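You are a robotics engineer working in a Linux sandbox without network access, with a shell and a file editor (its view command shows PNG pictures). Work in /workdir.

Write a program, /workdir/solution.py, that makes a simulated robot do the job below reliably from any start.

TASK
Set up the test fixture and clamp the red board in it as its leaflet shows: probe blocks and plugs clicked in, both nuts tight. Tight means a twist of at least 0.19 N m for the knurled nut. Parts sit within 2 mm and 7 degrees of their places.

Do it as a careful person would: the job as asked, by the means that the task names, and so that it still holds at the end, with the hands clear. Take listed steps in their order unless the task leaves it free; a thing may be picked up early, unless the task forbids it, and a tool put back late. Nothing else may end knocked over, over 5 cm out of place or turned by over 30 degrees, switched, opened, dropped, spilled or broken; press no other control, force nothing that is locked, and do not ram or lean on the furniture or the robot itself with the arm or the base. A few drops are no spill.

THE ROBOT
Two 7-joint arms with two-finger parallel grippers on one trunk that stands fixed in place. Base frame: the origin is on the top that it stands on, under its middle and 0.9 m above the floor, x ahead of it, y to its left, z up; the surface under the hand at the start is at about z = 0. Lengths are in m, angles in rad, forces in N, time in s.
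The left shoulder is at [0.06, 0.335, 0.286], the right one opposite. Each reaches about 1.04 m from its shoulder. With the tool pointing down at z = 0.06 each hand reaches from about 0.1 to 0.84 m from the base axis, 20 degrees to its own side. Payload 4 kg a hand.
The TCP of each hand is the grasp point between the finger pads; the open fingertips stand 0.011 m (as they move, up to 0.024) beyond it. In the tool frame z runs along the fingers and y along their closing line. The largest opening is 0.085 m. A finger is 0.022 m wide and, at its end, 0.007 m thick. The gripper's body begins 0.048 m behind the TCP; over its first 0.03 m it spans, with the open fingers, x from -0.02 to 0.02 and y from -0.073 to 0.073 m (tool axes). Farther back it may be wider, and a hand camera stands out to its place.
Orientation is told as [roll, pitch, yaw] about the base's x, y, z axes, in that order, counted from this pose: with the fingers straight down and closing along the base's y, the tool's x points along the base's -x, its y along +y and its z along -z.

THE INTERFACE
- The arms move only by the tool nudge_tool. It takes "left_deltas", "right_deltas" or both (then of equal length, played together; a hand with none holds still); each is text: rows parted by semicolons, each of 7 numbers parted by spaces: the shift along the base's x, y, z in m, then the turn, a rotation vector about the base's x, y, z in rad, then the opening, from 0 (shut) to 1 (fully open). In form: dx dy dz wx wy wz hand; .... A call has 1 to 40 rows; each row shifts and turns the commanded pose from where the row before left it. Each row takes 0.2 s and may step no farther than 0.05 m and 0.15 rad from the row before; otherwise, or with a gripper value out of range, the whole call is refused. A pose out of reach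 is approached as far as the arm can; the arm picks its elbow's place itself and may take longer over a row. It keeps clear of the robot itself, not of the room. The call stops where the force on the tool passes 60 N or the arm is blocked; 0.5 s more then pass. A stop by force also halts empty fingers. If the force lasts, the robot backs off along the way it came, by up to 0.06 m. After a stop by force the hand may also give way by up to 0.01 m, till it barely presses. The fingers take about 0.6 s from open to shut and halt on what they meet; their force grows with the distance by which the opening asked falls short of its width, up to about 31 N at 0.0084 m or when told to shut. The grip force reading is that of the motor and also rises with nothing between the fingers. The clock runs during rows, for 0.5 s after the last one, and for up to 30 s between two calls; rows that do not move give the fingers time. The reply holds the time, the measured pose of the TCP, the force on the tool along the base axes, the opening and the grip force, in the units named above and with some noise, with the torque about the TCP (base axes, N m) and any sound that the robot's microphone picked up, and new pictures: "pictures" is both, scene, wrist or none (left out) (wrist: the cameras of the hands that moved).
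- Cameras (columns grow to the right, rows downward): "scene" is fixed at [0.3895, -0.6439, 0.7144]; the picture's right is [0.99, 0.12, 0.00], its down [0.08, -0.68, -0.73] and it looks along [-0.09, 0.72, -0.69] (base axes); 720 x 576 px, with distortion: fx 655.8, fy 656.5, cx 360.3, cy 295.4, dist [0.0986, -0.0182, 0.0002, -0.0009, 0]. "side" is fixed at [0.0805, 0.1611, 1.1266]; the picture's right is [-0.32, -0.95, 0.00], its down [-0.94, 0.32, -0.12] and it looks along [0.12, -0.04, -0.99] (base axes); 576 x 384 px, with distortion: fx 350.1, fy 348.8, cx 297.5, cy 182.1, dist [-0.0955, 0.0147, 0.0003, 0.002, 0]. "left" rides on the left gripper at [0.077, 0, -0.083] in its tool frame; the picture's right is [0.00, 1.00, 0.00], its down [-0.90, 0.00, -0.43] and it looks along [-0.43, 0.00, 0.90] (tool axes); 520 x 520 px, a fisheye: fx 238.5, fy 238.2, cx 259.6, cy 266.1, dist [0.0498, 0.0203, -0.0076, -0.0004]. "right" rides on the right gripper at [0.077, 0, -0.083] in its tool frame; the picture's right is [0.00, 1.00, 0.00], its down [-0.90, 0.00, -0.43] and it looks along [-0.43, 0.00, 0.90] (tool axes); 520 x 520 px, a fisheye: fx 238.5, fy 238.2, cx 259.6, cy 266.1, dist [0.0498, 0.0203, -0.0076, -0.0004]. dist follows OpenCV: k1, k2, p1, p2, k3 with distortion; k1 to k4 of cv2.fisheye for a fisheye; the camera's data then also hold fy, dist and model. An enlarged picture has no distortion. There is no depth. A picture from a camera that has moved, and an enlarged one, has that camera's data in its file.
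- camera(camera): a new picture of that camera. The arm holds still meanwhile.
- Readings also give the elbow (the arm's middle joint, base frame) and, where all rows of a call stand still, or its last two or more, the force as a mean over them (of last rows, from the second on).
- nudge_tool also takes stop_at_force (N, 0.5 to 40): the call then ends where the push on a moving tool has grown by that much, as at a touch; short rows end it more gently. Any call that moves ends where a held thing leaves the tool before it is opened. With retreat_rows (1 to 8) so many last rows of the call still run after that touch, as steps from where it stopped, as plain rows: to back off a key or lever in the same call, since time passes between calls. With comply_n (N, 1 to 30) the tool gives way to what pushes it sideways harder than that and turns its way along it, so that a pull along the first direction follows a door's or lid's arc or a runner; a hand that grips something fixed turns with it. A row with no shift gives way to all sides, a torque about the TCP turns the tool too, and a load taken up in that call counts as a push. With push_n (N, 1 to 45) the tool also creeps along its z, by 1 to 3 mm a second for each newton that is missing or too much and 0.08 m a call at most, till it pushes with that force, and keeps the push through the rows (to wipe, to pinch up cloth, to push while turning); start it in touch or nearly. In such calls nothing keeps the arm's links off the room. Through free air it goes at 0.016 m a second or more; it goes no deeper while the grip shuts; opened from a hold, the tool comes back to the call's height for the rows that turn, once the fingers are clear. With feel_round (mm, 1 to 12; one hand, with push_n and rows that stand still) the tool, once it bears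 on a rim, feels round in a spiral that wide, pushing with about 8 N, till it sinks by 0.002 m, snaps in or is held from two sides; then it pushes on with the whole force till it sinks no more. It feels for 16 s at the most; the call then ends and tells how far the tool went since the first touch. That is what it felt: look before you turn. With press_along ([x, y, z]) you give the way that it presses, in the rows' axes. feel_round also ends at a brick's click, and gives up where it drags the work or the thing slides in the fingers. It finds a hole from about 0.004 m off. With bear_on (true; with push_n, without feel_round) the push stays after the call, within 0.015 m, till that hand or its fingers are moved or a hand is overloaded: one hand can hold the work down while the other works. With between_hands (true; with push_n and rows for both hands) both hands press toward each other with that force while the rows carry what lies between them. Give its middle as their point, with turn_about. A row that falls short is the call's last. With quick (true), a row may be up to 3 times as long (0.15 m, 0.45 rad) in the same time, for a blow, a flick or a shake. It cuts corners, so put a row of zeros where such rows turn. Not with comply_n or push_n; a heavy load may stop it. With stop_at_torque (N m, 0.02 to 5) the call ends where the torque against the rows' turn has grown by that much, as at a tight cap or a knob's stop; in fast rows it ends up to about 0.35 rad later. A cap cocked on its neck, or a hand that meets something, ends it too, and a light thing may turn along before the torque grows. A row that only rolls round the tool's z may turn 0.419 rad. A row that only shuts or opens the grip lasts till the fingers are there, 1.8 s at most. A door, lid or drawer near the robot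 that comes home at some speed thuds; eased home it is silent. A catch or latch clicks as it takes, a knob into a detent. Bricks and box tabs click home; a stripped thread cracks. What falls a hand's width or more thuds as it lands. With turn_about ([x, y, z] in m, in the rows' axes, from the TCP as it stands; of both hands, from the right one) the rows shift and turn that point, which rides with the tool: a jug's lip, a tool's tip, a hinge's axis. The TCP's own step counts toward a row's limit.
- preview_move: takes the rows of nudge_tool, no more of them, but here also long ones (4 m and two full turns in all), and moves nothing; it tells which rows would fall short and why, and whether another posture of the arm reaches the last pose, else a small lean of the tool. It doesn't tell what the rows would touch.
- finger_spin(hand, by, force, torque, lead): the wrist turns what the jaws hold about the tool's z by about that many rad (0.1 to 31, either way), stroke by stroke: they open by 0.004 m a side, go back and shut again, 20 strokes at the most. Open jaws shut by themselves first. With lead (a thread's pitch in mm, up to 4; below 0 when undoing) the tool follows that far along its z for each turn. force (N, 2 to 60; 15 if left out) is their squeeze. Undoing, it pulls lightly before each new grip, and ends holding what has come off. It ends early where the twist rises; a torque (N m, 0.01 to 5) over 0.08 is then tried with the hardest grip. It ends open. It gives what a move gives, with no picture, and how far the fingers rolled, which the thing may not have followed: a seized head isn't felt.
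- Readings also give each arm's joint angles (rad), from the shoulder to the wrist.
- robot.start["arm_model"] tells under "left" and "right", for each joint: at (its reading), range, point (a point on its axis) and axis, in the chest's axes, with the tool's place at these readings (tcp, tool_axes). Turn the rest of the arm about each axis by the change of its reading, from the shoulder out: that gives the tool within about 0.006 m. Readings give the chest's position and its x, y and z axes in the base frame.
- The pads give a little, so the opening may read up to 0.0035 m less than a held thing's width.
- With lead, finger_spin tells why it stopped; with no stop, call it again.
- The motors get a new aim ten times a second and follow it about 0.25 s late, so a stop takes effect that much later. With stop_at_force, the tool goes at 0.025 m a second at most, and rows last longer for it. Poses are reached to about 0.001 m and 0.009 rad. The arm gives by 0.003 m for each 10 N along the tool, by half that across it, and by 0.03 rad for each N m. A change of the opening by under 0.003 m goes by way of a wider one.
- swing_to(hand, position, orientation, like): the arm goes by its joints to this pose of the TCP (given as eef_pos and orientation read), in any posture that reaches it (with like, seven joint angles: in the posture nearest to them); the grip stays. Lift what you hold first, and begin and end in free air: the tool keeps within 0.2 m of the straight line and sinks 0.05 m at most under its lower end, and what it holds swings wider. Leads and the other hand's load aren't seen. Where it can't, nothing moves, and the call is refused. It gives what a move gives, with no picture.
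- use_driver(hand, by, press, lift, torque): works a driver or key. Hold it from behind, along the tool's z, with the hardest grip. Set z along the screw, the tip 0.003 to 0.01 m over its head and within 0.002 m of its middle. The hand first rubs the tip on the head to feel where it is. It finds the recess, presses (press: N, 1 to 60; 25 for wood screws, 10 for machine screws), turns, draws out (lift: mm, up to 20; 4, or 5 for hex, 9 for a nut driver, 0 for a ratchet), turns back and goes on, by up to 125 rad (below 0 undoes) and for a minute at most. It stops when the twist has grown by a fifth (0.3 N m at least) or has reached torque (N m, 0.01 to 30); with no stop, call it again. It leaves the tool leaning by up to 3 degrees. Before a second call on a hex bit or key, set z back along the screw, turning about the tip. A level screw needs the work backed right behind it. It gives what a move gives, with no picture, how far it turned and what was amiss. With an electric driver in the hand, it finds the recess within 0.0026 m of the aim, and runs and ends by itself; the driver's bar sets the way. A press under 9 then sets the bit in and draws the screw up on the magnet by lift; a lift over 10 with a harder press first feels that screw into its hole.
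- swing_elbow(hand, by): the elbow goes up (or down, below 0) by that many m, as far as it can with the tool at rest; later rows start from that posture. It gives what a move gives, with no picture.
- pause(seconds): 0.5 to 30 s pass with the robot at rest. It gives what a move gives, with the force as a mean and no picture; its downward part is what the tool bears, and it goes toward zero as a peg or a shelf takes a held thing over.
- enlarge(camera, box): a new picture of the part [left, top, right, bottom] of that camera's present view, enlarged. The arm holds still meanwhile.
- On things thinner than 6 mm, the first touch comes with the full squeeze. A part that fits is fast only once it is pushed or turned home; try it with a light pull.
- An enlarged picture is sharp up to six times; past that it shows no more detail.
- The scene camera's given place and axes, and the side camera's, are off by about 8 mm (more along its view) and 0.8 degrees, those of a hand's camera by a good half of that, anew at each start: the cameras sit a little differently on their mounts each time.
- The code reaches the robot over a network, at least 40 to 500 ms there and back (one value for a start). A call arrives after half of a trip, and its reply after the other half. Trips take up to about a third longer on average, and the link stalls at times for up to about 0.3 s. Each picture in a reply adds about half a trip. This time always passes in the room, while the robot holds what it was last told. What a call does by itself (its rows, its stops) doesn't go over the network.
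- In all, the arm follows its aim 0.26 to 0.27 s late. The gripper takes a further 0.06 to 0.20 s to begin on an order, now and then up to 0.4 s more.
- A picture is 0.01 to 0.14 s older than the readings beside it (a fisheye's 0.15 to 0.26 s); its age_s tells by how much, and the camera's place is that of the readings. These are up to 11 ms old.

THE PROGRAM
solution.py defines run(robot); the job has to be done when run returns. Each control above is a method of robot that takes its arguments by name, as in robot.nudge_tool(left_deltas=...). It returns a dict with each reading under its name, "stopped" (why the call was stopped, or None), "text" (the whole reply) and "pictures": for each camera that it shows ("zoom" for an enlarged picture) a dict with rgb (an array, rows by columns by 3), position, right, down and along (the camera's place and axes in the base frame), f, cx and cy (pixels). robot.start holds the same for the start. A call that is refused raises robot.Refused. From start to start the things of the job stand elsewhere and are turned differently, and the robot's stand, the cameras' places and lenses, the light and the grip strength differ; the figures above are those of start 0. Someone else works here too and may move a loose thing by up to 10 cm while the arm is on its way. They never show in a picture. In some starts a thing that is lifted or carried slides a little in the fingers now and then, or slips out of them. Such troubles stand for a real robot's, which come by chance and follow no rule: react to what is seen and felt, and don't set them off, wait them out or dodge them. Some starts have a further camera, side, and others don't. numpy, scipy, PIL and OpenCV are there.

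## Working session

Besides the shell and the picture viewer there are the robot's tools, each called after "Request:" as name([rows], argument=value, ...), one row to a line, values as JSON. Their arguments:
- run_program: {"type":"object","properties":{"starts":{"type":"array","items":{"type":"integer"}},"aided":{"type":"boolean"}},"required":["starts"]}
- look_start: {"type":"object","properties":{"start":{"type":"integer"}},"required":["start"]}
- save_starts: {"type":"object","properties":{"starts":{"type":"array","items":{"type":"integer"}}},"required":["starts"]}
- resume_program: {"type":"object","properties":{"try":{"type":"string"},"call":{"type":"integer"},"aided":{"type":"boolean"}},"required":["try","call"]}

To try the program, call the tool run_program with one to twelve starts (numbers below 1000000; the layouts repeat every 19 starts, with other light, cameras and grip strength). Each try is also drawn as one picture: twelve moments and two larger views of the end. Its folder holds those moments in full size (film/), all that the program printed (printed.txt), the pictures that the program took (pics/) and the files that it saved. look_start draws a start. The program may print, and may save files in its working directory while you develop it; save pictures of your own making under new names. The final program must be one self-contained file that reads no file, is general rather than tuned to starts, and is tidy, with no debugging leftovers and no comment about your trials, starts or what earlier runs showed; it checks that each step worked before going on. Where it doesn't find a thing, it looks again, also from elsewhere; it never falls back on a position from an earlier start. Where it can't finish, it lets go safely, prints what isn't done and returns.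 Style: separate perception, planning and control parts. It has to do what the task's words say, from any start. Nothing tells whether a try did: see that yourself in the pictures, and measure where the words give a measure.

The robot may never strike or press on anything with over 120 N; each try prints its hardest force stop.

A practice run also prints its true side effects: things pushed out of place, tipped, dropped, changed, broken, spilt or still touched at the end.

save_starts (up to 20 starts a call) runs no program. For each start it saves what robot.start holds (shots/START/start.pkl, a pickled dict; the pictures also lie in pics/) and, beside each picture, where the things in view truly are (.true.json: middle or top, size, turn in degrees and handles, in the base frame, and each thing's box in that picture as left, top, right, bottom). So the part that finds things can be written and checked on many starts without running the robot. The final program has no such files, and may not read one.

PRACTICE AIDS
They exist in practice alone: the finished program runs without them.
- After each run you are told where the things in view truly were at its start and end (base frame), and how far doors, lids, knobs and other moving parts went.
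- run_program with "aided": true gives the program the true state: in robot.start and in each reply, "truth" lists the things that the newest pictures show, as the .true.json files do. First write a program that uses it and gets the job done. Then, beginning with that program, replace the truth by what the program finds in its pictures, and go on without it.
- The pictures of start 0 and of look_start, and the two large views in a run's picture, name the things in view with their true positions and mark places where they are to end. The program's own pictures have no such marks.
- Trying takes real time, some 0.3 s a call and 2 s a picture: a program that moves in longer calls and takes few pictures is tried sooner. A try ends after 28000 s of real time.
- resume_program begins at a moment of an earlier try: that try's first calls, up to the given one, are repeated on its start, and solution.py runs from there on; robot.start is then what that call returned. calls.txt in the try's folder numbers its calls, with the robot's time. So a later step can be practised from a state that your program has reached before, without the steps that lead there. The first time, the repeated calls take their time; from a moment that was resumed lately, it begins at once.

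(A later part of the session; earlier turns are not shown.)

Request:
run_program(starts=[300,301,302,303,304,305,306,307,308,309])

```text
start 300: the program ran to its end; ended at 1150 s after 412 calls; force stops 0; side effects: none; picture: runs/039_start300/film.png
truly, at the start (base frame, m): test fixture middle [0.362, 0.13, 0.047], turned -90.0 degrees; locating pin middle [0.19, 0.266, 0.016], turned -93.0 degrees; support post middle [0.483, 0.21, 0.012], turned 151.0 degrees; stop sleeve middle [0.491, 0.089, 0.02], turned 24.0 degrees; locating pin middle [0.515, 0.333, 0.016], turned -23.0 degrees; support post middle [0.139, 0.14, 0.012], turned -172.0 degrees; stop sleeve middle [0.472, 0.465, 0.02], turned -163.0 degrees; sensor board middle [0.184, 0.019, 0.007], turned -14.0 degrees; pressure plate middle [0.433, -0.114, 0.026], turned 103.0 degrees; probe block middle [0.12, 0.232, 0.012], turned 89.0 degrees; probe block middle [0.212, 0.183, 0.012], turned -21.0 degrees; probe block middle [0.214, 0.11, 0.012], turned -118.0 degrees; probe block middle [0.35, 0.457, 0.012], turned -135.0 degrees; knurled nut middle [0.175, 0.381, 0.008], turned -51.0 degrees; knurled nut middle [0.263, 0.417, 0.021], turned -138.0 degrees; coding plug middle [0.069, -0.069, 0.016], turned -171.0 degrees
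truly, at the end (base frame, m): test fixture middle [0.362, 0.13, 0.047], turned -90.0 degrees; locating pin middle [0.348, 0.186, 0.043], turned -107.0 degrees; support post middle [0.348, 0.074, 0.039], turned 151.0 degrees; stop sleeve middle [0.38, 0.039, 0.056], turned 12.0 degrees; locating pin middle [0.412, 0.074, 0.043], turned -54.0 degrees; support post middle [0.412, 0.186, 0.039], turned 158.0 degrees; stop sleeve middle [0.38, 0.221, 0.056], turned 167.0 degrees; sensor board middle [0.38, 0.131, 0.059], turned -90.0 degrees; pressure plate middle [0.38, 0.131, 0.08], turned 90.0 degrees; probe block middle [0.399, 0.154, 0.04], turned 90.0 degrees; probe block middle [0.399, 0.106, 0.04], turned -90.0 degrees; probe block middle [0.361, 0.154, 0.04], turned -90.0 degrees; probe block middle [0.361, 0.106, 0.04], turned 90.0 degrees; knurled nut middle [0.38, 0.038, 0.091], turned -143.0 degrees; knurled nut middle [0.38, 0.222, 0.091], turned 100.0 degrees; coding plug middle [0.296, 0.164, 0.044], turned -90.0 degrees
Done: the board is clamped in the fixture.

start 301: the program ran to its end; ended at 1003 s after 408 calls; force stops 0; side effects: none; picture: runs/039_start301/film.png
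truly, at the start (base frame, m): test fixture middle [0.29, 0.192, 0.047], turned 92.0 degrees; locating pin middle [0.451, 0.263, 0.016], turned 33.0 degrees; support post middle [0.297, 0.335, 0.012], turned -74.0 degrees; stop sleeve middle [0.218, 0.367, 0.02], turned 95.0 degrees; locating pin middle [0.54, 0.511, 0.016], turned 129.0 degrees; support post middle [0.401, 0.345, 0.012], turned 104.0 degrees; stop sleeve middle [0.371, 0.58, 0.02], turned 124.0 degrees; sensor board middle [0.15, -0.128, 0.02], turned 89.0 degrees; pressure plate middle [0.497, -0.077, 0.026], turned -15.0 degrees; probe block middle [0.428, 0.307, 0.012], turned 139.0 degrees; probe block middle [0.133, 0.445, 0.012], turned 172.0 degrees; probe block middle [0.445, 0.142, 0.012], turned 34.0 degrees; probe block middle [0.585, 0.512, 0.012], turned 38.0 degrees; knurled nut middle [0.202, 0.428, 0.008], turned 4.0 degrees; knurled nut middle [0.359, 0.396, 0.021], turned 134.0 degrees; coding plug middle [0.466, 0.094, 0.016], turned 96.0 degrees
truly, at the end (base frame, m): test fixture middle [0.29, 0.192, 0.047], turned 92.0 degrees; locating pin middle [0.237, 0.245, 0.043], turned 50.0 degrees; support post middle [0.301, 0.248, 0.039], turned -72.0 degrees; stop sleeve middle [0.276, 0.099, 0.056], turned 66.0 degrees; locating pin middle [0.306, 0.136, 0.043], turned 74.0 degrees; support post middle [0.242, 0.133, 0.039], turned 122.0 degrees; stop sleeve middle [0.268, 0.283, 0.056], turned 65.0 degrees; sensor board middle [0.272, 0.191, 0.059], turned 92.0 degrees; pressure plate middle [0.272, 0.19, 0.08], turned -87.0 degrees; probe block middle [0.254, 0.166, 0.04], turned 93.0 degrees; probe block middle [0.252, 0.214, 0.04], turned 93.0 degrees; probe block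 middle [0.292, 0.168, 0.04], turned 93.0 degrees; probe block middle [0.29, 0.216, 0.04], turned -87.0 degrees; knurled nut middle [0.268, 0.283, 0.091], turned -31.0 degrees; knurled nut middle [0.276, 0.099, 0.091], turned 39.0 degrees; coding plug middle [0.357, 0.161, 0.044], turned 93.0 degrees
Done: the board is clamped in the fixture.

start 302: the program ran to its end; ended at 1006 s after 377 calls; force stops 0; side effects: none; picture: runs/039_start302/film.png
truly, at the start (base frame, m): test fixture middle [0.362, 0.23, 0.047], turned -90.0 degrees; locating pin middle [0.16, 0.452, 0.016], turned 85.0 degrees; support post middle [0.251, 0.273, 0.012], turned -157.0 degrees; stop sleeve middle [0.135, 0.328, 0.02], turned -80.0 degrees; locating pin middle [0.486, 0.332, 0.016], turned -168.0 degrees; support post middle [0.482, 0.07, 0.012], turned 172.0 degrees; stop sleeve middle [0.2, 0.367, 0.02], turned -20.0 degrees; sensor board middle [0.206, -0.081, 0.019], turned -88.0 degrees; pressure plate middle [0.481, -0.038, 0.026], turned -160.0 degrees; probe block middle [0.218, 0.434, 0.012], turned -67.0 degrees; probe block middle [0.214, 0.263, 0.012], turned -114.0 degrees; probe block middle [0.123, 0.568, 0.012], turned -32.0 degrees; probe block middle [0.502, 0.286, 0.012], turned -62.0 degrees; knurled nut middle [0.459, 0.568, 0.008], turned 152.0 degrees; knurled nut middle [0.297, 0.579, 0.008], turned -151.0 degrees; coding plug middle [0.227, 0.169, 0.016], turned -171.0 degrees
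truly, at the end (base frame, m): test fixture middle [0.362, 0.23, 0.047], turned -90.0 degrees; locating pin middle [0.348, 0.286, 0.043], turned -18.0 degrees; support post middle [0.412, 0.285, 0.039], turned -172.0 degrees; stop sleeve middle [0.38, 0.138, 0.056], turned -123.0 degrees; locating pin middle [0.411, 0.174, 0.043], turned 162.0 degrees; support post middle [0.347, 0.174, 0.039], turned -174.0 degrees; stop sleeve middle [0.38, 0.322, 0.056], turned -65.0 degrees; sensor board middle [0.379, 0.23, 0.059], turned -90.0 degrees; pressure plate middle [0.379, 0.23, 0.08], turned -90.0 degrees; probe block middle [0.399, 0.254, 0.04], turned -90.0 degrees; probe block middle [0.398, 0.206, 0.04], turned -90.0 degrees; probe block middle [0.361, 0.254, 0.04], turned -91.0 degrees; probe block middle [0.36, 0.206, 0.04], turned -90.0 degrees; knurled nut middle [0.379, 0.138, 0.091], turned 58.0 degrees; knurled nut middle [0.38, 0.322, 0.091], turned 137.0 degrees; coding plug middle [0.296, 0.264, 0.044], turned -90.0 degrees
Done: the board is clamped in the fixture.

start 303: the program ran to its end; ended at 1198 s after 469 calls; force stops 0; side effects: none; picture: runs/039_start303/film.png
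truly, at the start (base frame, m): test fixture middle [0.262, 0.43, 0.047], turned -90.0 degrees; locating pin middle [0.352, 0.782, 0.016], turned 98.0 degrees; support post middle [0.155, 0.772, 0.012], turned 72.0 degrees; stop sleeve middle [0.099, 0.749, 0.02], turned 158.0 degrees; locating pin middle [0.221, 0.767, 0.016], turned -57.0 degrees; support post middle [0.252, 0.261, 0.012], turned 53.0 degrees; stop sleeve middle [0.037, 0.645, 0.02], turned -61.0 degrees; sensor board middle [0.068, 0.477, 0.007], turned 173.0 degrees; pressure plate middle [0.323, 0.111, 0.026], turned -84.0 degrees; probe block middle [0.047, 0.706, 0.012], turned -113.0 degrees; probe block middle [0.375, 0.437, 0.012], turned 109.0 degrees; probe block middle [0.089, 0.682, 0.012], turned 95.0 degrees; probe block middle [0.118, 0.613, 0.012], turned 110.0 degrees; knurled nut middle [0.304, 0.682, 0.021], turned -177.0 degrees; knurled nut middle [0.275, 0.783, 0.008], turned 160.0 degrees; coding plug middle [0.231, 0.017, 0.016], turned 89.0 degrees
truly, at the end (base frame, m): test fixture middle [0.262, 0.43, 0.047], turned -90.0 degrees; support post middle [0.312, 0.486, 0.039], turned 27.0 degrees; stop sleeve middle [0.28, 0.338, 0.056], turned 68.0 degrees; locating pin middle [0.248, 0.486, 0.043], turned -73.0 degrees; support post middle [0.248, 0.374, 0.039], turned 54.0 degrees; stop sleeve middle [0.28, 0.522, 0.056], turned -128.0 degrees; sensor board middle [0.28, 0.43, 0.059], turned -90.0 degrees; pressure plate middle [0.28, 0.43, 0.08], turned 90.0 degrees; probe block middle [0.299, 0.454, 0.04], turned -90.0 degrees; probe block middle [0.299, 0.406, 0.04], turned -90.0 degrees; probe block middle [0.261, 0.454, 0.04], turned 90.0 degrees; probe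 block middle [0.261, 0.406, 0.04], turned 90.0 degrees; knurled nut middle [0.28, 0.522, 0.091], turned 138.0 degrees; knurled nut middle [0.28, 0.338, 0.091], turned 47.0 degrees; coding plug middle [0.196, 0.464, 0.044], turned 90.0 degrees; loopback plug middle [0.196, 0.396, 0.044], turned 90.0 degrees
Done: the board is clamped in the fixture.

start 304: the program ran to its end; ended at 907 s after 364 calls; force stops 0; side effects: none; picture: runs/039_start304/film.png
truly, at the start (base frame, m): test fixture middle [0.362, 0.13, 0.047], turned -90.0 degrees; locating pin middle [0.187, 0.433, 0.016], turned 60.0 degrees; support post middle [0.52, 0.1, 0.012], turned -79.0 degrees; stop sleeve middle [0.211, 0.211, 0.02], turned 11.0 degrees; locating pin middle [0.522, 0.25, 0.016], turned 171.0 degrees; support post middle [0.122, 0.143, 0.012], turned 179.0 degrees; stop sleeve middle [0.577, 0.427, 0.02], turned -85.0 degrees; sensor board middle [0.162, -0.025, 0.013], turned -114.0 degrees; pressure plate middle [0.418, -0.168, 0.026], turned -104.0 degrees; probe block middle [0.499, 0.059, 0.012], turned -79.0 degrees; probe block middle [0.242, 0.089, 0.012], turned -4.0 degrees; probe block middle [0.213, 0.147, 0.012], turned -152.0 degrees; probe block middle [0.079, 0.244, 0.012], turned 33.0 degrees; knurled nut middle [0.491, 0.311, 0.008], turned 101.0 degrees; knurled nut middle [0.401, 0.398, 0.021], turned -65.0 degrees; coding plug middle [0.093, -0.25, 0.016], turned 29.0 degrees
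truly, at the end (base frame, m): test fixture middle [0.362, 0.129, 0.047], turned -90.0 degrees; locating pin middle [0.412, 0.074, 0.043], turned -164.0 degrees; support post middle [0.412, 0.186, 0.039], turned -64.0 degrees; stop sleeve middle [0.38, 0.038, 0.056], turned -19.0 degrees; locating pin middle [0.348, 0.186, 0.043], turned -174.0 degrees; support post middle [0.348, 0.074, 0.039], turned 133.0 degrees; stop sleeve middle [0.38, 0.222, 0.056], turned -134.0 degrees; sensor board middle [0.38, 0.13, 0.059], turned -90.0 degrees; pressure plate middle [0.38, 0.129, 0.08], turned -90.0 degrees; probe block middle [0.399, 0.153, 0.04], turned -91.0 degrees; probe block middle [0.399, 0.105, 0.04], turned -90.0 degrees; probe block middle [0.361, 0.153, 0.04], turned -90.0 degrees; probe block middle [0.361, 0.105, 0.04], turned 90.0 degrees; knurled nut middle [0.38, 0.221, 0.091], turned 63.0 degrees; knurled nut middle [0.38, 0.037, 0.091], turned -168.0 degrees; coding plug middle [0.296, 0.163, 0.044], turned -90.0 degrees
Done: the board is clamped in the fixture.

start 305: the program ran to its end; ended at 1020 s after 393 calls; force stops 0; side effects: none; picture: runs/039_start305/film.png
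truly, at the start (base frame, m): test fixture middle [0.309, 0.199, 0.047], turned -95.0 degrees; locating pin middle [0.144, 0.298, 0.016], turned -96.0 degrees; support post middle [0.136, 0.488, 0.012], turned 79.0 degrees; stop sleeve middle [0.175, 0.254, 0.02], turned -143.0 degrees; locating pin middle [0.442, 0.23, 0.016], turned -118.0 degrees; support post middle [0.194, 0.528, 0.012], turned 176.0 degrees; stop sleeve middle [0.462, 0.19, 0.02], turned 46.0 degrees; sensor board middle [0.265, -0.008, 0.02], turned -90.0 degrees; pressure plate middle [0.511, -0.049, 0.026], turned -179.0 degrees; probe block middle [0.407, 0.554, 0.012], turned 171.0 degrees; probe block middle [0.52, 0.41, 0.012], turned 167.0 degrees; probe block middle [0.13, 0.371, 0.012], turned -148.0 degrees; probe block middle [0.498, 0.48, 0.012], turned 44.0 degrees; knurled nut middle [0.351, 0.354, 0.008], turned 47.0 degrees; knurled nut middle [0.23, 0.347, 0.008], turned 8.0 degrees; coding plug middle [0.125, 0.109, 0.016], turned -148.0 degrees
truly, at the end (base frame, m): test fixture middle [0.309, 0.199, 0.047], turned -95.0 degrees; locating pin middle [0.354, 0.139, 0.043], turned 7.0 degrees; support post middle [0.363, 0.251, 0.039], turned -45.0 degrees; stop sleeve middle [0.334, 0.29, 0.056], turned -161.0 degrees; locating pin middle [0.3, 0.256, 0.043], turned -129.0 degrees; support post middle [0.291, 0.145, 0.039], turned 114.0 degrees; stop sleeve middle [0.319, 0.107, 0.056], turned 46.0 degrees; sensor board middle [0.327, 0.198, 0.059], turned -95.0 degrees; pressure plate middle [0.326, 0.198, 0.08], turned -95.0 degrees; probe block middle [0.348, 0.22, 0.04], turned 86.0 degrees; probe block middle [0.344, 0.173, 0.04], turned 85.0 degrees; probe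 block middle [0.31, 0.223, 0.04], turned -94.0 degrees; probe block middle [0.306, 0.176, 0.04], turned -95.0 degrees; knurled nut middle [0.334, 0.29, 0.091], turned -2.0 degrees; knurled nut middle [0.319, 0.106, 0.091], turned -45.0 degrees; coding plug middle [0.246, 0.238, 0.044], turned -94.0 degrees
Done: the board is clamped in the fixture.

start 306: the program ran to its end; ended at 1003 s after 423 calls; force stops 0; side effects: none; picture: runs/039_start306/film.png
truly, at the start (base frame, m): test fixture middle [0.362, 0.13, 0.047], turned -90.0 degrees; locating pin middle [0.504, 0.161, 0.016], turned 56.0 degrees; support post middle [0.118, 0.378, 0.012], turned -153.0 degrees; stop sleeve middle [0.178, 0.349, 0.02], turned -22.0 degrees; locating pin middle [0.379, 0.486, 0.016], turned 55.0 degrees; support post middle [0.118, 0.228, 0.012], turned -49.0 degrees; stop sleeve middle [0.519, 0.355, 0.02], turned 39.0 degrees; sensor board middle [0.148, 0.034, 0.007], turned 173.0 degrees; pressure plate middle [0.587, -0.19, 0.026], turned -177.0 degrees; probe block middle [0.505, 0.245, 0.012], turned 163.0 degrees; probe block middle [0.115, 0.178, 0.012], turned -50.0 degrees; probe block middle [0.515, 0.302, 0.012], turned 127.0 degrees; probe block middle [0.158, 0.262, 0.012], turned 90.0 degrees; knurled nut middle [0.449, 0.462, 0.008], turned -169.0 degrees; knurled nut middle [0.169, 0.167, 0.008], turned -41.0 degrees; coding plug middle [0.159, -0.045, 0.016], turned -163.0 degrees
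truly, at the end (base frame, m): test fixture middle [0.362, 0.13, 0.047], turned -90.0 degrees; locating pin middle [0.412, 0.074, 0.043], turned 42.0 degrees; support post middle [0.348, 0.074, 0.039], turned 10.0 degrees; stop sleeve middle [0.38, 0.038, 0.056], turned -67.0 degrees; locating pin middle [0.347, 0.186, 0.043], turned 10.0 degrees; stop sleeve middle [0.38, 0.222, 0.056], turned 22.0 degrees; sensor board middle [0.379, 0.13, 0.059], turned -90.0 degrees; pressure plate middle [0.379, 0.13, 0.08], turned -90.0 degrees; probe block middle [0.399, 0.154, 0.04], turned 90.0 degrees; probe block middle [0.361, 0.154, 0.04], turned 90.0 degrees; probe block middle [0.361, 0.106, 0.04], turned 89.0 degrees; knurled nut middle [0.38, 0.038, 0.091], turned 105.0 degrees; knurled nut middle [0.38, 0.222, 0.091], turned -95.0 degrees; coding plug middle [0.296, 0.164, 0.044], turned -89.0 degrees; loopback plug middle [0.296, 0.095, 0.044], turned -90.0 degrees; clear parts box middle [0.41, -0.43, 0.06], turned -90.0 degrees
Done: the board is clamped in the fixture.

start 307: the program ran to its end; ended at 989 s after 424 calls; force stops 0; side effects: none; picture: runs/039_start307/film.png
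truly, at the start (base frame, m): test fixture middle [0.321, 0.224, 0.047], turned 15.0 degrees; locating pin middle [0.474, 0.247, 0.016], turned 139.0 degrees; support post middle [0.141, 0.508, 0.012], turned -160.0 degrees; stop sleeve middle [0.463, 0.568, 0.02], turned 126.0 degrees; locating pin middle [0.498, 0.47, 0.016], turned -170.0 degrees; support post middle [0.478, 0.354, 0.012], turned 180.0 degrees; stop sleeve middle [0.148, 0.262, 0.02], turned 5.0 degrees; sensor board middle [0.26, 0.009, 0.02], turned 108.0 degrees; pressure plate middle [0.504, -0.103, 0.026], turned -176.0 degrees; probe block middle [0.512, 0.54, 0.012], turned 135.0 degrees; probe block middle [0.364, 0.36, 0.012], turned -173.0 degrees; probe block middle [0.347, 0.561, 0.012], turned -128.0 degrees; probe block middle [0.494, 0.301, 0.012], turned 54.0 degrees; knurled nut middle [0.23, 0.477, 0.008], turned 109.0 degrees; knurled nut middle [0.376, 0.5, 0.021], turned -133.0 degrees; coding plug middle [0.092, -0.107, 0.016], turned -103.0 degrees
truly, at the end (base frame, m): test fixture middle [0.321, 0.223, 0.047], turned 15.0 degrees; locating pin middle [0.27, 0.196, 0.043], turned 124.0 degrees; support post middle [0.378, 0.224, 0.039], turned 8.0 degrees; stop sleeve middle [0.227, 0.217, 0.056], turned 66.0 degrees; locating pin middle [0.362, 0.286, 0.043], turned 159.0 degrees; support post middle [0.254, 0.257, 0.039], turned 134.0 degrees; stop sleeve middle [0.405, 0.265, 0.056], turned 7.0 degrees; sensor board middle [0.316, 0.241, 0.059], turned 15.0 degrees; pressure plate middle [0.316, 0.241, 0.08], turned -165.0 degrees; probe block middle [0.288, 0.253, 0.04], turned 15.0 degrees; probe block middle [0.334, 0.265, 0.04], turned -164.0 degrees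; probe block middle [0.298, 0.216, 0.04], turned -165.0 degrees; probe block middle [0.344, 0.229, 0.04], turned 15.0 degrees; knurled nut middle [0.227, 0.217, 0.091], turned 42.0 degrees; knurled nut middle [0.405, 0.265, 0.091], turned 155.0 degrees; coding plug middle [0.305, 0.151, 0.044], turned -165.0 degrees
Done: the board is clamped in the fixture.

start 308: the program ran to its end; ended at 1129 s after 374 calls; force stops 0; side effects: none; picture: runs/039_start308/film.png
truly, at the start (base frame, m): test fixture middle [0.362, 0.13, 0.047], turned -90.0 degrees; locating pin middle [0.552, 0.444, 0.016], turned 101.0 degrees; support post middle [0.23, 0.191, 0.012], turned -48.0 degrees; stop sleeve middle [0.281, 0.453, 0.02], turned 20.0 degrees; locating pin middle [0.568, 0.331, 0.016], turned 96.0 degrees; support post middle [0.482, 0.08, 0.012], turned 113.0 degrees; stop sleeve middle [0.355, -0.034, 0.02], turned 53.0 degrees; sensor board middle [0.16, -0.015, 0.007], turned -97.0 degrees; pressure plate middle [0.476, -0.12, 0.026], turned 81.0 degrees; probe block middle [0.187, 0.437, 0.012], turned 90.0 degrees; probe block middle [0.523, 0.343, 0.012], turned 95.0 degrees; probe block middle [0.201, 0.281, 0.012], turned -121.0 degrees; probe block middle [0.092, 0.186, 0.012], turned 87.0 degrees; knurled nut middle [0.447, 0.365, 0.021], turned 60.0 degrees; knurled nut middle [0.188, 0.102, 0.008], turned -32.0 degrees; coding plug middle [0.168, -0.156, 0.016], turned -35.0 degrees
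truly, at the end (base frame, m): test fixture middle [0.362, 0.13, 0.047], turned -90.0 degrees; locating pin middle [0.412, 0.074, 0.043], turned 56.0 degrees; support post middle [0.348, 0.074, 0.039], turned -63.0 degrees; stop sleeve middle [0.38, 0.038, 0.056], turned -61.0 degrees; locating pin middle [0.348, 0.186, 0.043], turned 65.0 degrees; support post middle [0.412, 0.186, 0.039], turned 128.0 degrees; stop sleeve middle [0.38, 0.222, 0.056], turned 69.0 degrees; sensor board middle [0.38, 0.131, 0.059], turned -90.0 degrees; pressure plate middle [0.38, 0.129, 0.08], turned 90.0 degrees; probe block middle [0.399, 0.154, 0.04], turned 90.0 degrees; probe block middle [0.399, 0.106, 0.04], turned 90.0 degrees; probe block middle [0.361, 0.154, 0.04], turned -90.0 degrees; probe block middle [0.361, 0.106, 0.04], turned 90.0 degrees; knurled nut middle [0.38, 0.222, 0.091], turned 20.0 degrees; knurled nut middle [0.38, 0.038, 0.091], turned -100.0 degrees; coding plug middle [0.296, 0.164, 0.044], turned 90.0 degrees
Done: the board is clamped in the fixture.

start 309: the program ran to its end; ended at 952 s after 381 calls; force stops 0; side effects: none; picture: runs/039_start309/film.png
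truly, at the start (base frame, m): test fixture middle [0.362, 0.23, 0.047], turned -90.0 degrees; locating pin middle [0.241, 0.267, 0.016], turned -58.0 degrees; support post middle [0.533, 0.18, 0.012], turned -172.0 degrees; stop sleeve middle [0.194, 0.301, 0.02], turned -37.0 degrees; locating pin middle [0.237, 0.347, 0.016], turned 103.0 degrees; support post middle [0.192, 0.588, 0.012], turned 79.0 degrees; stop sleeve middle [0.502, 0.222, 0.02], turned -176.0 degrees; sensor board middle [0.281, 0.002, 0.02], turned -95.0 degrees; pressure plate middle [0.455, -0.035, 0.026], turned -58.0 degrees; probe block middle [0.504, 0.322, 0.012], turned -132.0 degrees; probe block middle [0.175, 0.358, 0.012], turned -34.0 degrees; probe block middle [0.174, 0.123, 0.012], turned 137.0 degrees; probe block middle [0.546, 0.52, 0.012], turned 105.0 degrees; knurled nut middle [0.286, 0.569, 0.008], turned -169.0 degrees; knurled nut middle [0.247, 0.221, 0.008], turned -159.0 degrees; coding plug middle [0.07, 0.133, 0.016], turned -93.0 degrees
truly, at the end (base frame, m): test fixture middle [0.362, 0.23, 0.047], turned -90.0 degrees; locating pin middle [0.412, 0.174, 0.043], turned -73.0 degrees; support post middle [0.348, 0.174, 0.039], turned 173.0 degrees; stop sleeve middle [0.379, 0.322, 0.056], turned -60.0 degrees; locating pin middle [0.348, 0.286, 0.043], turned 88.0 degrees; support post middle [0.411, 0.286, 0.039], turned 19.0 degrees; stop sleeve middle [0.38, 0.138, 0.056], turned -175.0 degrees; sensor board middle [0.38, 0.229, 0.059], turned -90.0 degrees; pressure plate middle [0.38, 0.23, 0.08], turned -90.0 degrees; probe block middle [0.399, 0.254, 0.04], turned -90.0 degrees; probe block middle [0.399, 0.206, 0.04], turned -90.0 degrees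; probe block middle [0.361, 0.254, 0.04], turned 91.0 degrees; probe block middle [0.361, 0.206, 0.04], turned 90.0 degrees; knurled nut middle [0.38, 0.322, 0.091], turned 118.0 degrees; knurled nut middle [0.38, 0.138, 0.091], turned 158.0 degrees; coding plug middle [0.296, 0.264, 0.044], turned -90.0 degrees
Done: the board is clamped in the fixture.
```

```bash
cd /workdir && ls runs/039_start303 runs/039_start303/film && head -c 1500 runs/039_start303/calls.txt && cat dev/show.py
```

```text
runs/039_start303:
calls.txt
film
film.png
pics
printed.txt
solution.py

runs/039_start303/film:
00_0s.png
01_22s.png
02_88s.png
03_121s.png
04_157s.png
05_224s.png
06_288s.png
07_404s.png
08_520s.png
09_710s.png
10_1084s.png
11_1198s.png
1 4.3 s nudge_tool
2 4.6 s camera
3 5.0 s enlarge
4 5.5 s enlarge
5 5.9 s enlarge
6 6.4 s enlarge
7 6.8 s enlarge
8 7.3 s enlarge
9 7.7 s enlarge
10 9.9 s nudge_tool
11 10.2 s camera
12 10.6 s enlarge
13 11.1 s enlarge
14 11.5 s enlarge
15 11.9 s enlarge
16 12.3 s enlarge
17 15.8 s nudge_tool
18 16.1 s camera
19 16.5 s enlarge
20 16.9 s enlarge
21 17.4 s enlarge
22 17.8 s enlarge
23 18.3 s enlarge
24 18.7 s enlarge
25 19.1 s enlarge
26 22.4 s nudge_tool
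27 22.6 s camera
28 23.1 s enlarge
29 23.5 s enlarge
30 24.0 s enlarge
31 24.4 s enlarge
32 24.9 s enlarge
33 25.3 s enlarge
34 25.7 s enlarge
35 28.6 s nudge_tool
36 28.8 s camera
37 29.3 s enlarge
38 29.7 s enlarge
39 30.2 s enlarge
40 30.6 s enlarge
41 31.1 s enlarge
42 31.5 s enlarge
43 31.9 s enlarge
44 34.8 s nudge_tool
45 42.2 s nudge_tool
46 42.5 s camera
47 42.9 s enlarge
48 43.3 s enlarge
49 43.8 s enlarge
50 44.2 s enlarge
51 44.6 s enlarge
52 45.1 s enlarge
53 45.5 s enlarge
54 48.0 s nudge_tool
55 48.3 s camera
56 48.7 s enlarge
57 49.1 s enlarge
58 49.6 s enlarge
59 50.0 s enlarge
60 50.5 s enlarge
61 56.5 s nudge_tool
62 56.8 s camera
63 57.3 s enlarge
64 57.7 s enlarge
65 58.2 s enlarge
66 58.6 s enlarge
67 59.0 s enlarge
68 59.5 s enlarge
69 59.9 s enlarge
70 87.7 s nudge_tool
71 88.0 s enlarge
72 91.8 s nudge_tool
73 92.1 s enlarge
74 95.3 s nudge_tool
75 95.6 s enlarge
76 98.9 s nudge_tool
77 99.2 s enlarge
78 102.5 s nudge_tool
79 102.7 s enlarge
80 106.2 s nudge_tool
81 110.6 s nudge_tool
82 110.9 s enlarg"""compact view of a try's log: show.py <folder glob> [from call] [to call] | odd"""
import sys,re,glob
def tidy(l):
    l=l.replace('array','').replace('-0. ','0 ').replace(' 0. ',' 0 ')
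    l=re.sub(r"\{'push_n': ([\d.]+), 'press_along': \[0, 0, -1\](?:, 'feel_round': (\d))?\}",r'push\1 f\2',l)
    l=re.sub(r"\{'hand': '\w+', ",'{',l)
    if '-j' not in sys.argv: l=re.sub(r"\[(-?[\d.]+, ){6}-?[\d.]+\] ",'',l)
    l=re.sub(r"the (left|right) tool went since the first touch",'went',l).replace('it sank and bears again, or is held from two sides','SANK').replace('stopped in row','row').replace('nudge_ ','')
    l=re.sub(r' +',' ',l).replace('[ ','[').replace(' ]',']')
    return l.strip()[:330]
args=[a for a in sys.argv[1:] if a!='-j']
for f in sorted(glob.glob(f'/workdir/runs/{args[0]}/out.txt')):
    print('==',f.split('/')[-2]); L=open(f).read().splitlines()
    if len(args)>1 and args[1]=='odd':
        for i,l in enumerate(L):
            if re.search(r'TROUBLE|DROP|\] again|drive False|STAGE|None|Trace|Error|thud|left the tool|reach|END|crack',l) and not (i and 'calib' in L[i-1]): print(tidy(l)[:170])
    elif len(args)>1 and not args[1].isdigit():
        for l in L:
            if re.search(args[1],l): print(tidy(l))
    else:
        a,b=(int(x) for x in (args[1:]+[0,99999][len(args)-1:])[:2])
        for l in L:
            m=re.match(r'\[(\d+) ',l)
            if not m or a<=int(m[1])<=b: print(tidy(l))
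```

View /workdir/runs/039_start303/film.png

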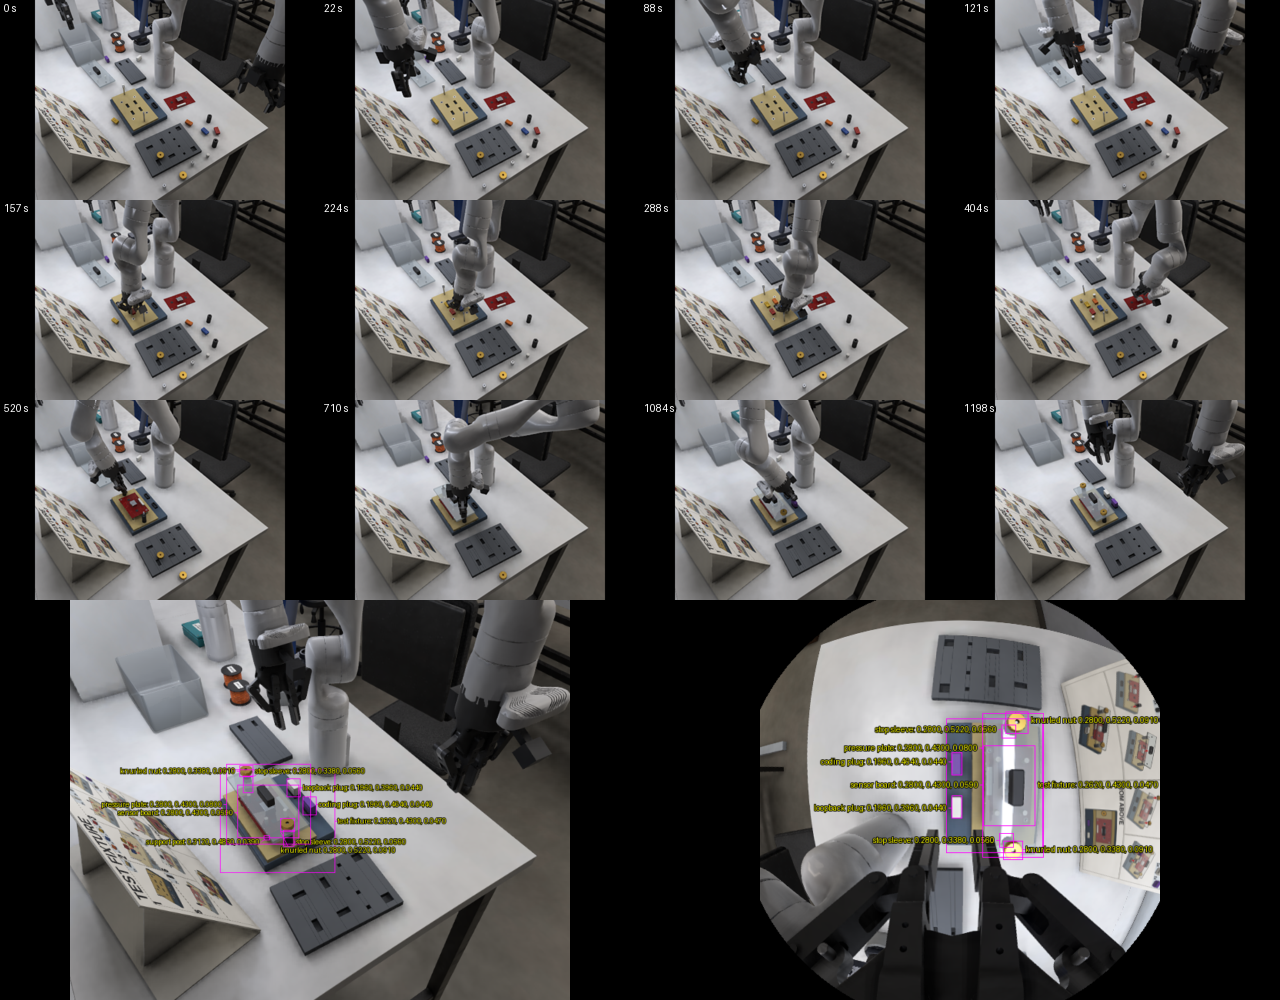

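```bash
cd /workdir && for s in 300 301 302 303 304 305 306 307 308 309; do echo -n "$s: camera calls at "; grep camera runs/039_start$s/calls.txt | awk '{printf "%s(%ds) ", $1, $2}'; echo -n " | spins "; grep -c finger_spin runs/039_start$s/calls.txt; done; ls runs/039_start306/pics | wc -l; ls runs/039_start306/pics | tail -5; df -h . | tail -1
```

```text
300: camera calls at 2(9s) 11(17s) 18(24s) 25(30s) 32(39s) 41(51s) 50(59s) 59(68s)  | spins 6
301: camera calls at 2(3s) 11(12s) 20(17s) 27(20s) 34(27s) 44(35s) 53(39s) 62(45s)  | spins 6
302: camera calls at 2(3s) 11(8s) 18(13s) 25(21s) 35(32s) 44(38s) 53(44s) 62(50s)  | spins 6
303: camera calls at 2(4s) 11(10s) 18(16s) 27(22s) 36(28s) 46(42s) 55(48s) 62(56s) 404(1092s) 408(1096s) 413(1107s) 419(1112s) 422(1116s)  | spins 6
304: camera calls at 2(9s) 11(12s) 18(16s) 25(19s) 32(24s) 41(32s) 50(35s) 59(40s)  | spins 6
305: camera calls at 2(3s) 11(12s) 20(15s) 27(21s) 37(29s) 46(33s) 55(37s) 64(41s)  | spins 6
306: camera calls at 2(9s) 11(12s) 18(15s) 25(19s) 32(24s) 41(31s) 50(34s) 59(39s) 319(492s) 325(495s) 329(503s) 333(510s)  | spins 6
307: camera calls at 2(3s) 11(10s) 20(14s) 29(17s) 36(20s) 44(30s) 54(35s) 63(39s)  | spins 6
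308: camera calls at 2(10s) 11(19s) 18(28s) 25(36s) 32(46s) 41(59s) 50(68s) 59(79s)  | spins 6
309: camera calls at 2(2s) 12(13s) 19(16s) 26(21s) 36(28s) 45(32s) 54(36s) 63(39s)  | spins 6
346
463_zoom.png
465_zoom.json
465_zoom.png
467_zoom.json
467_zoom.png
/dev/vda        252G  7.3G   74G   9% /
```

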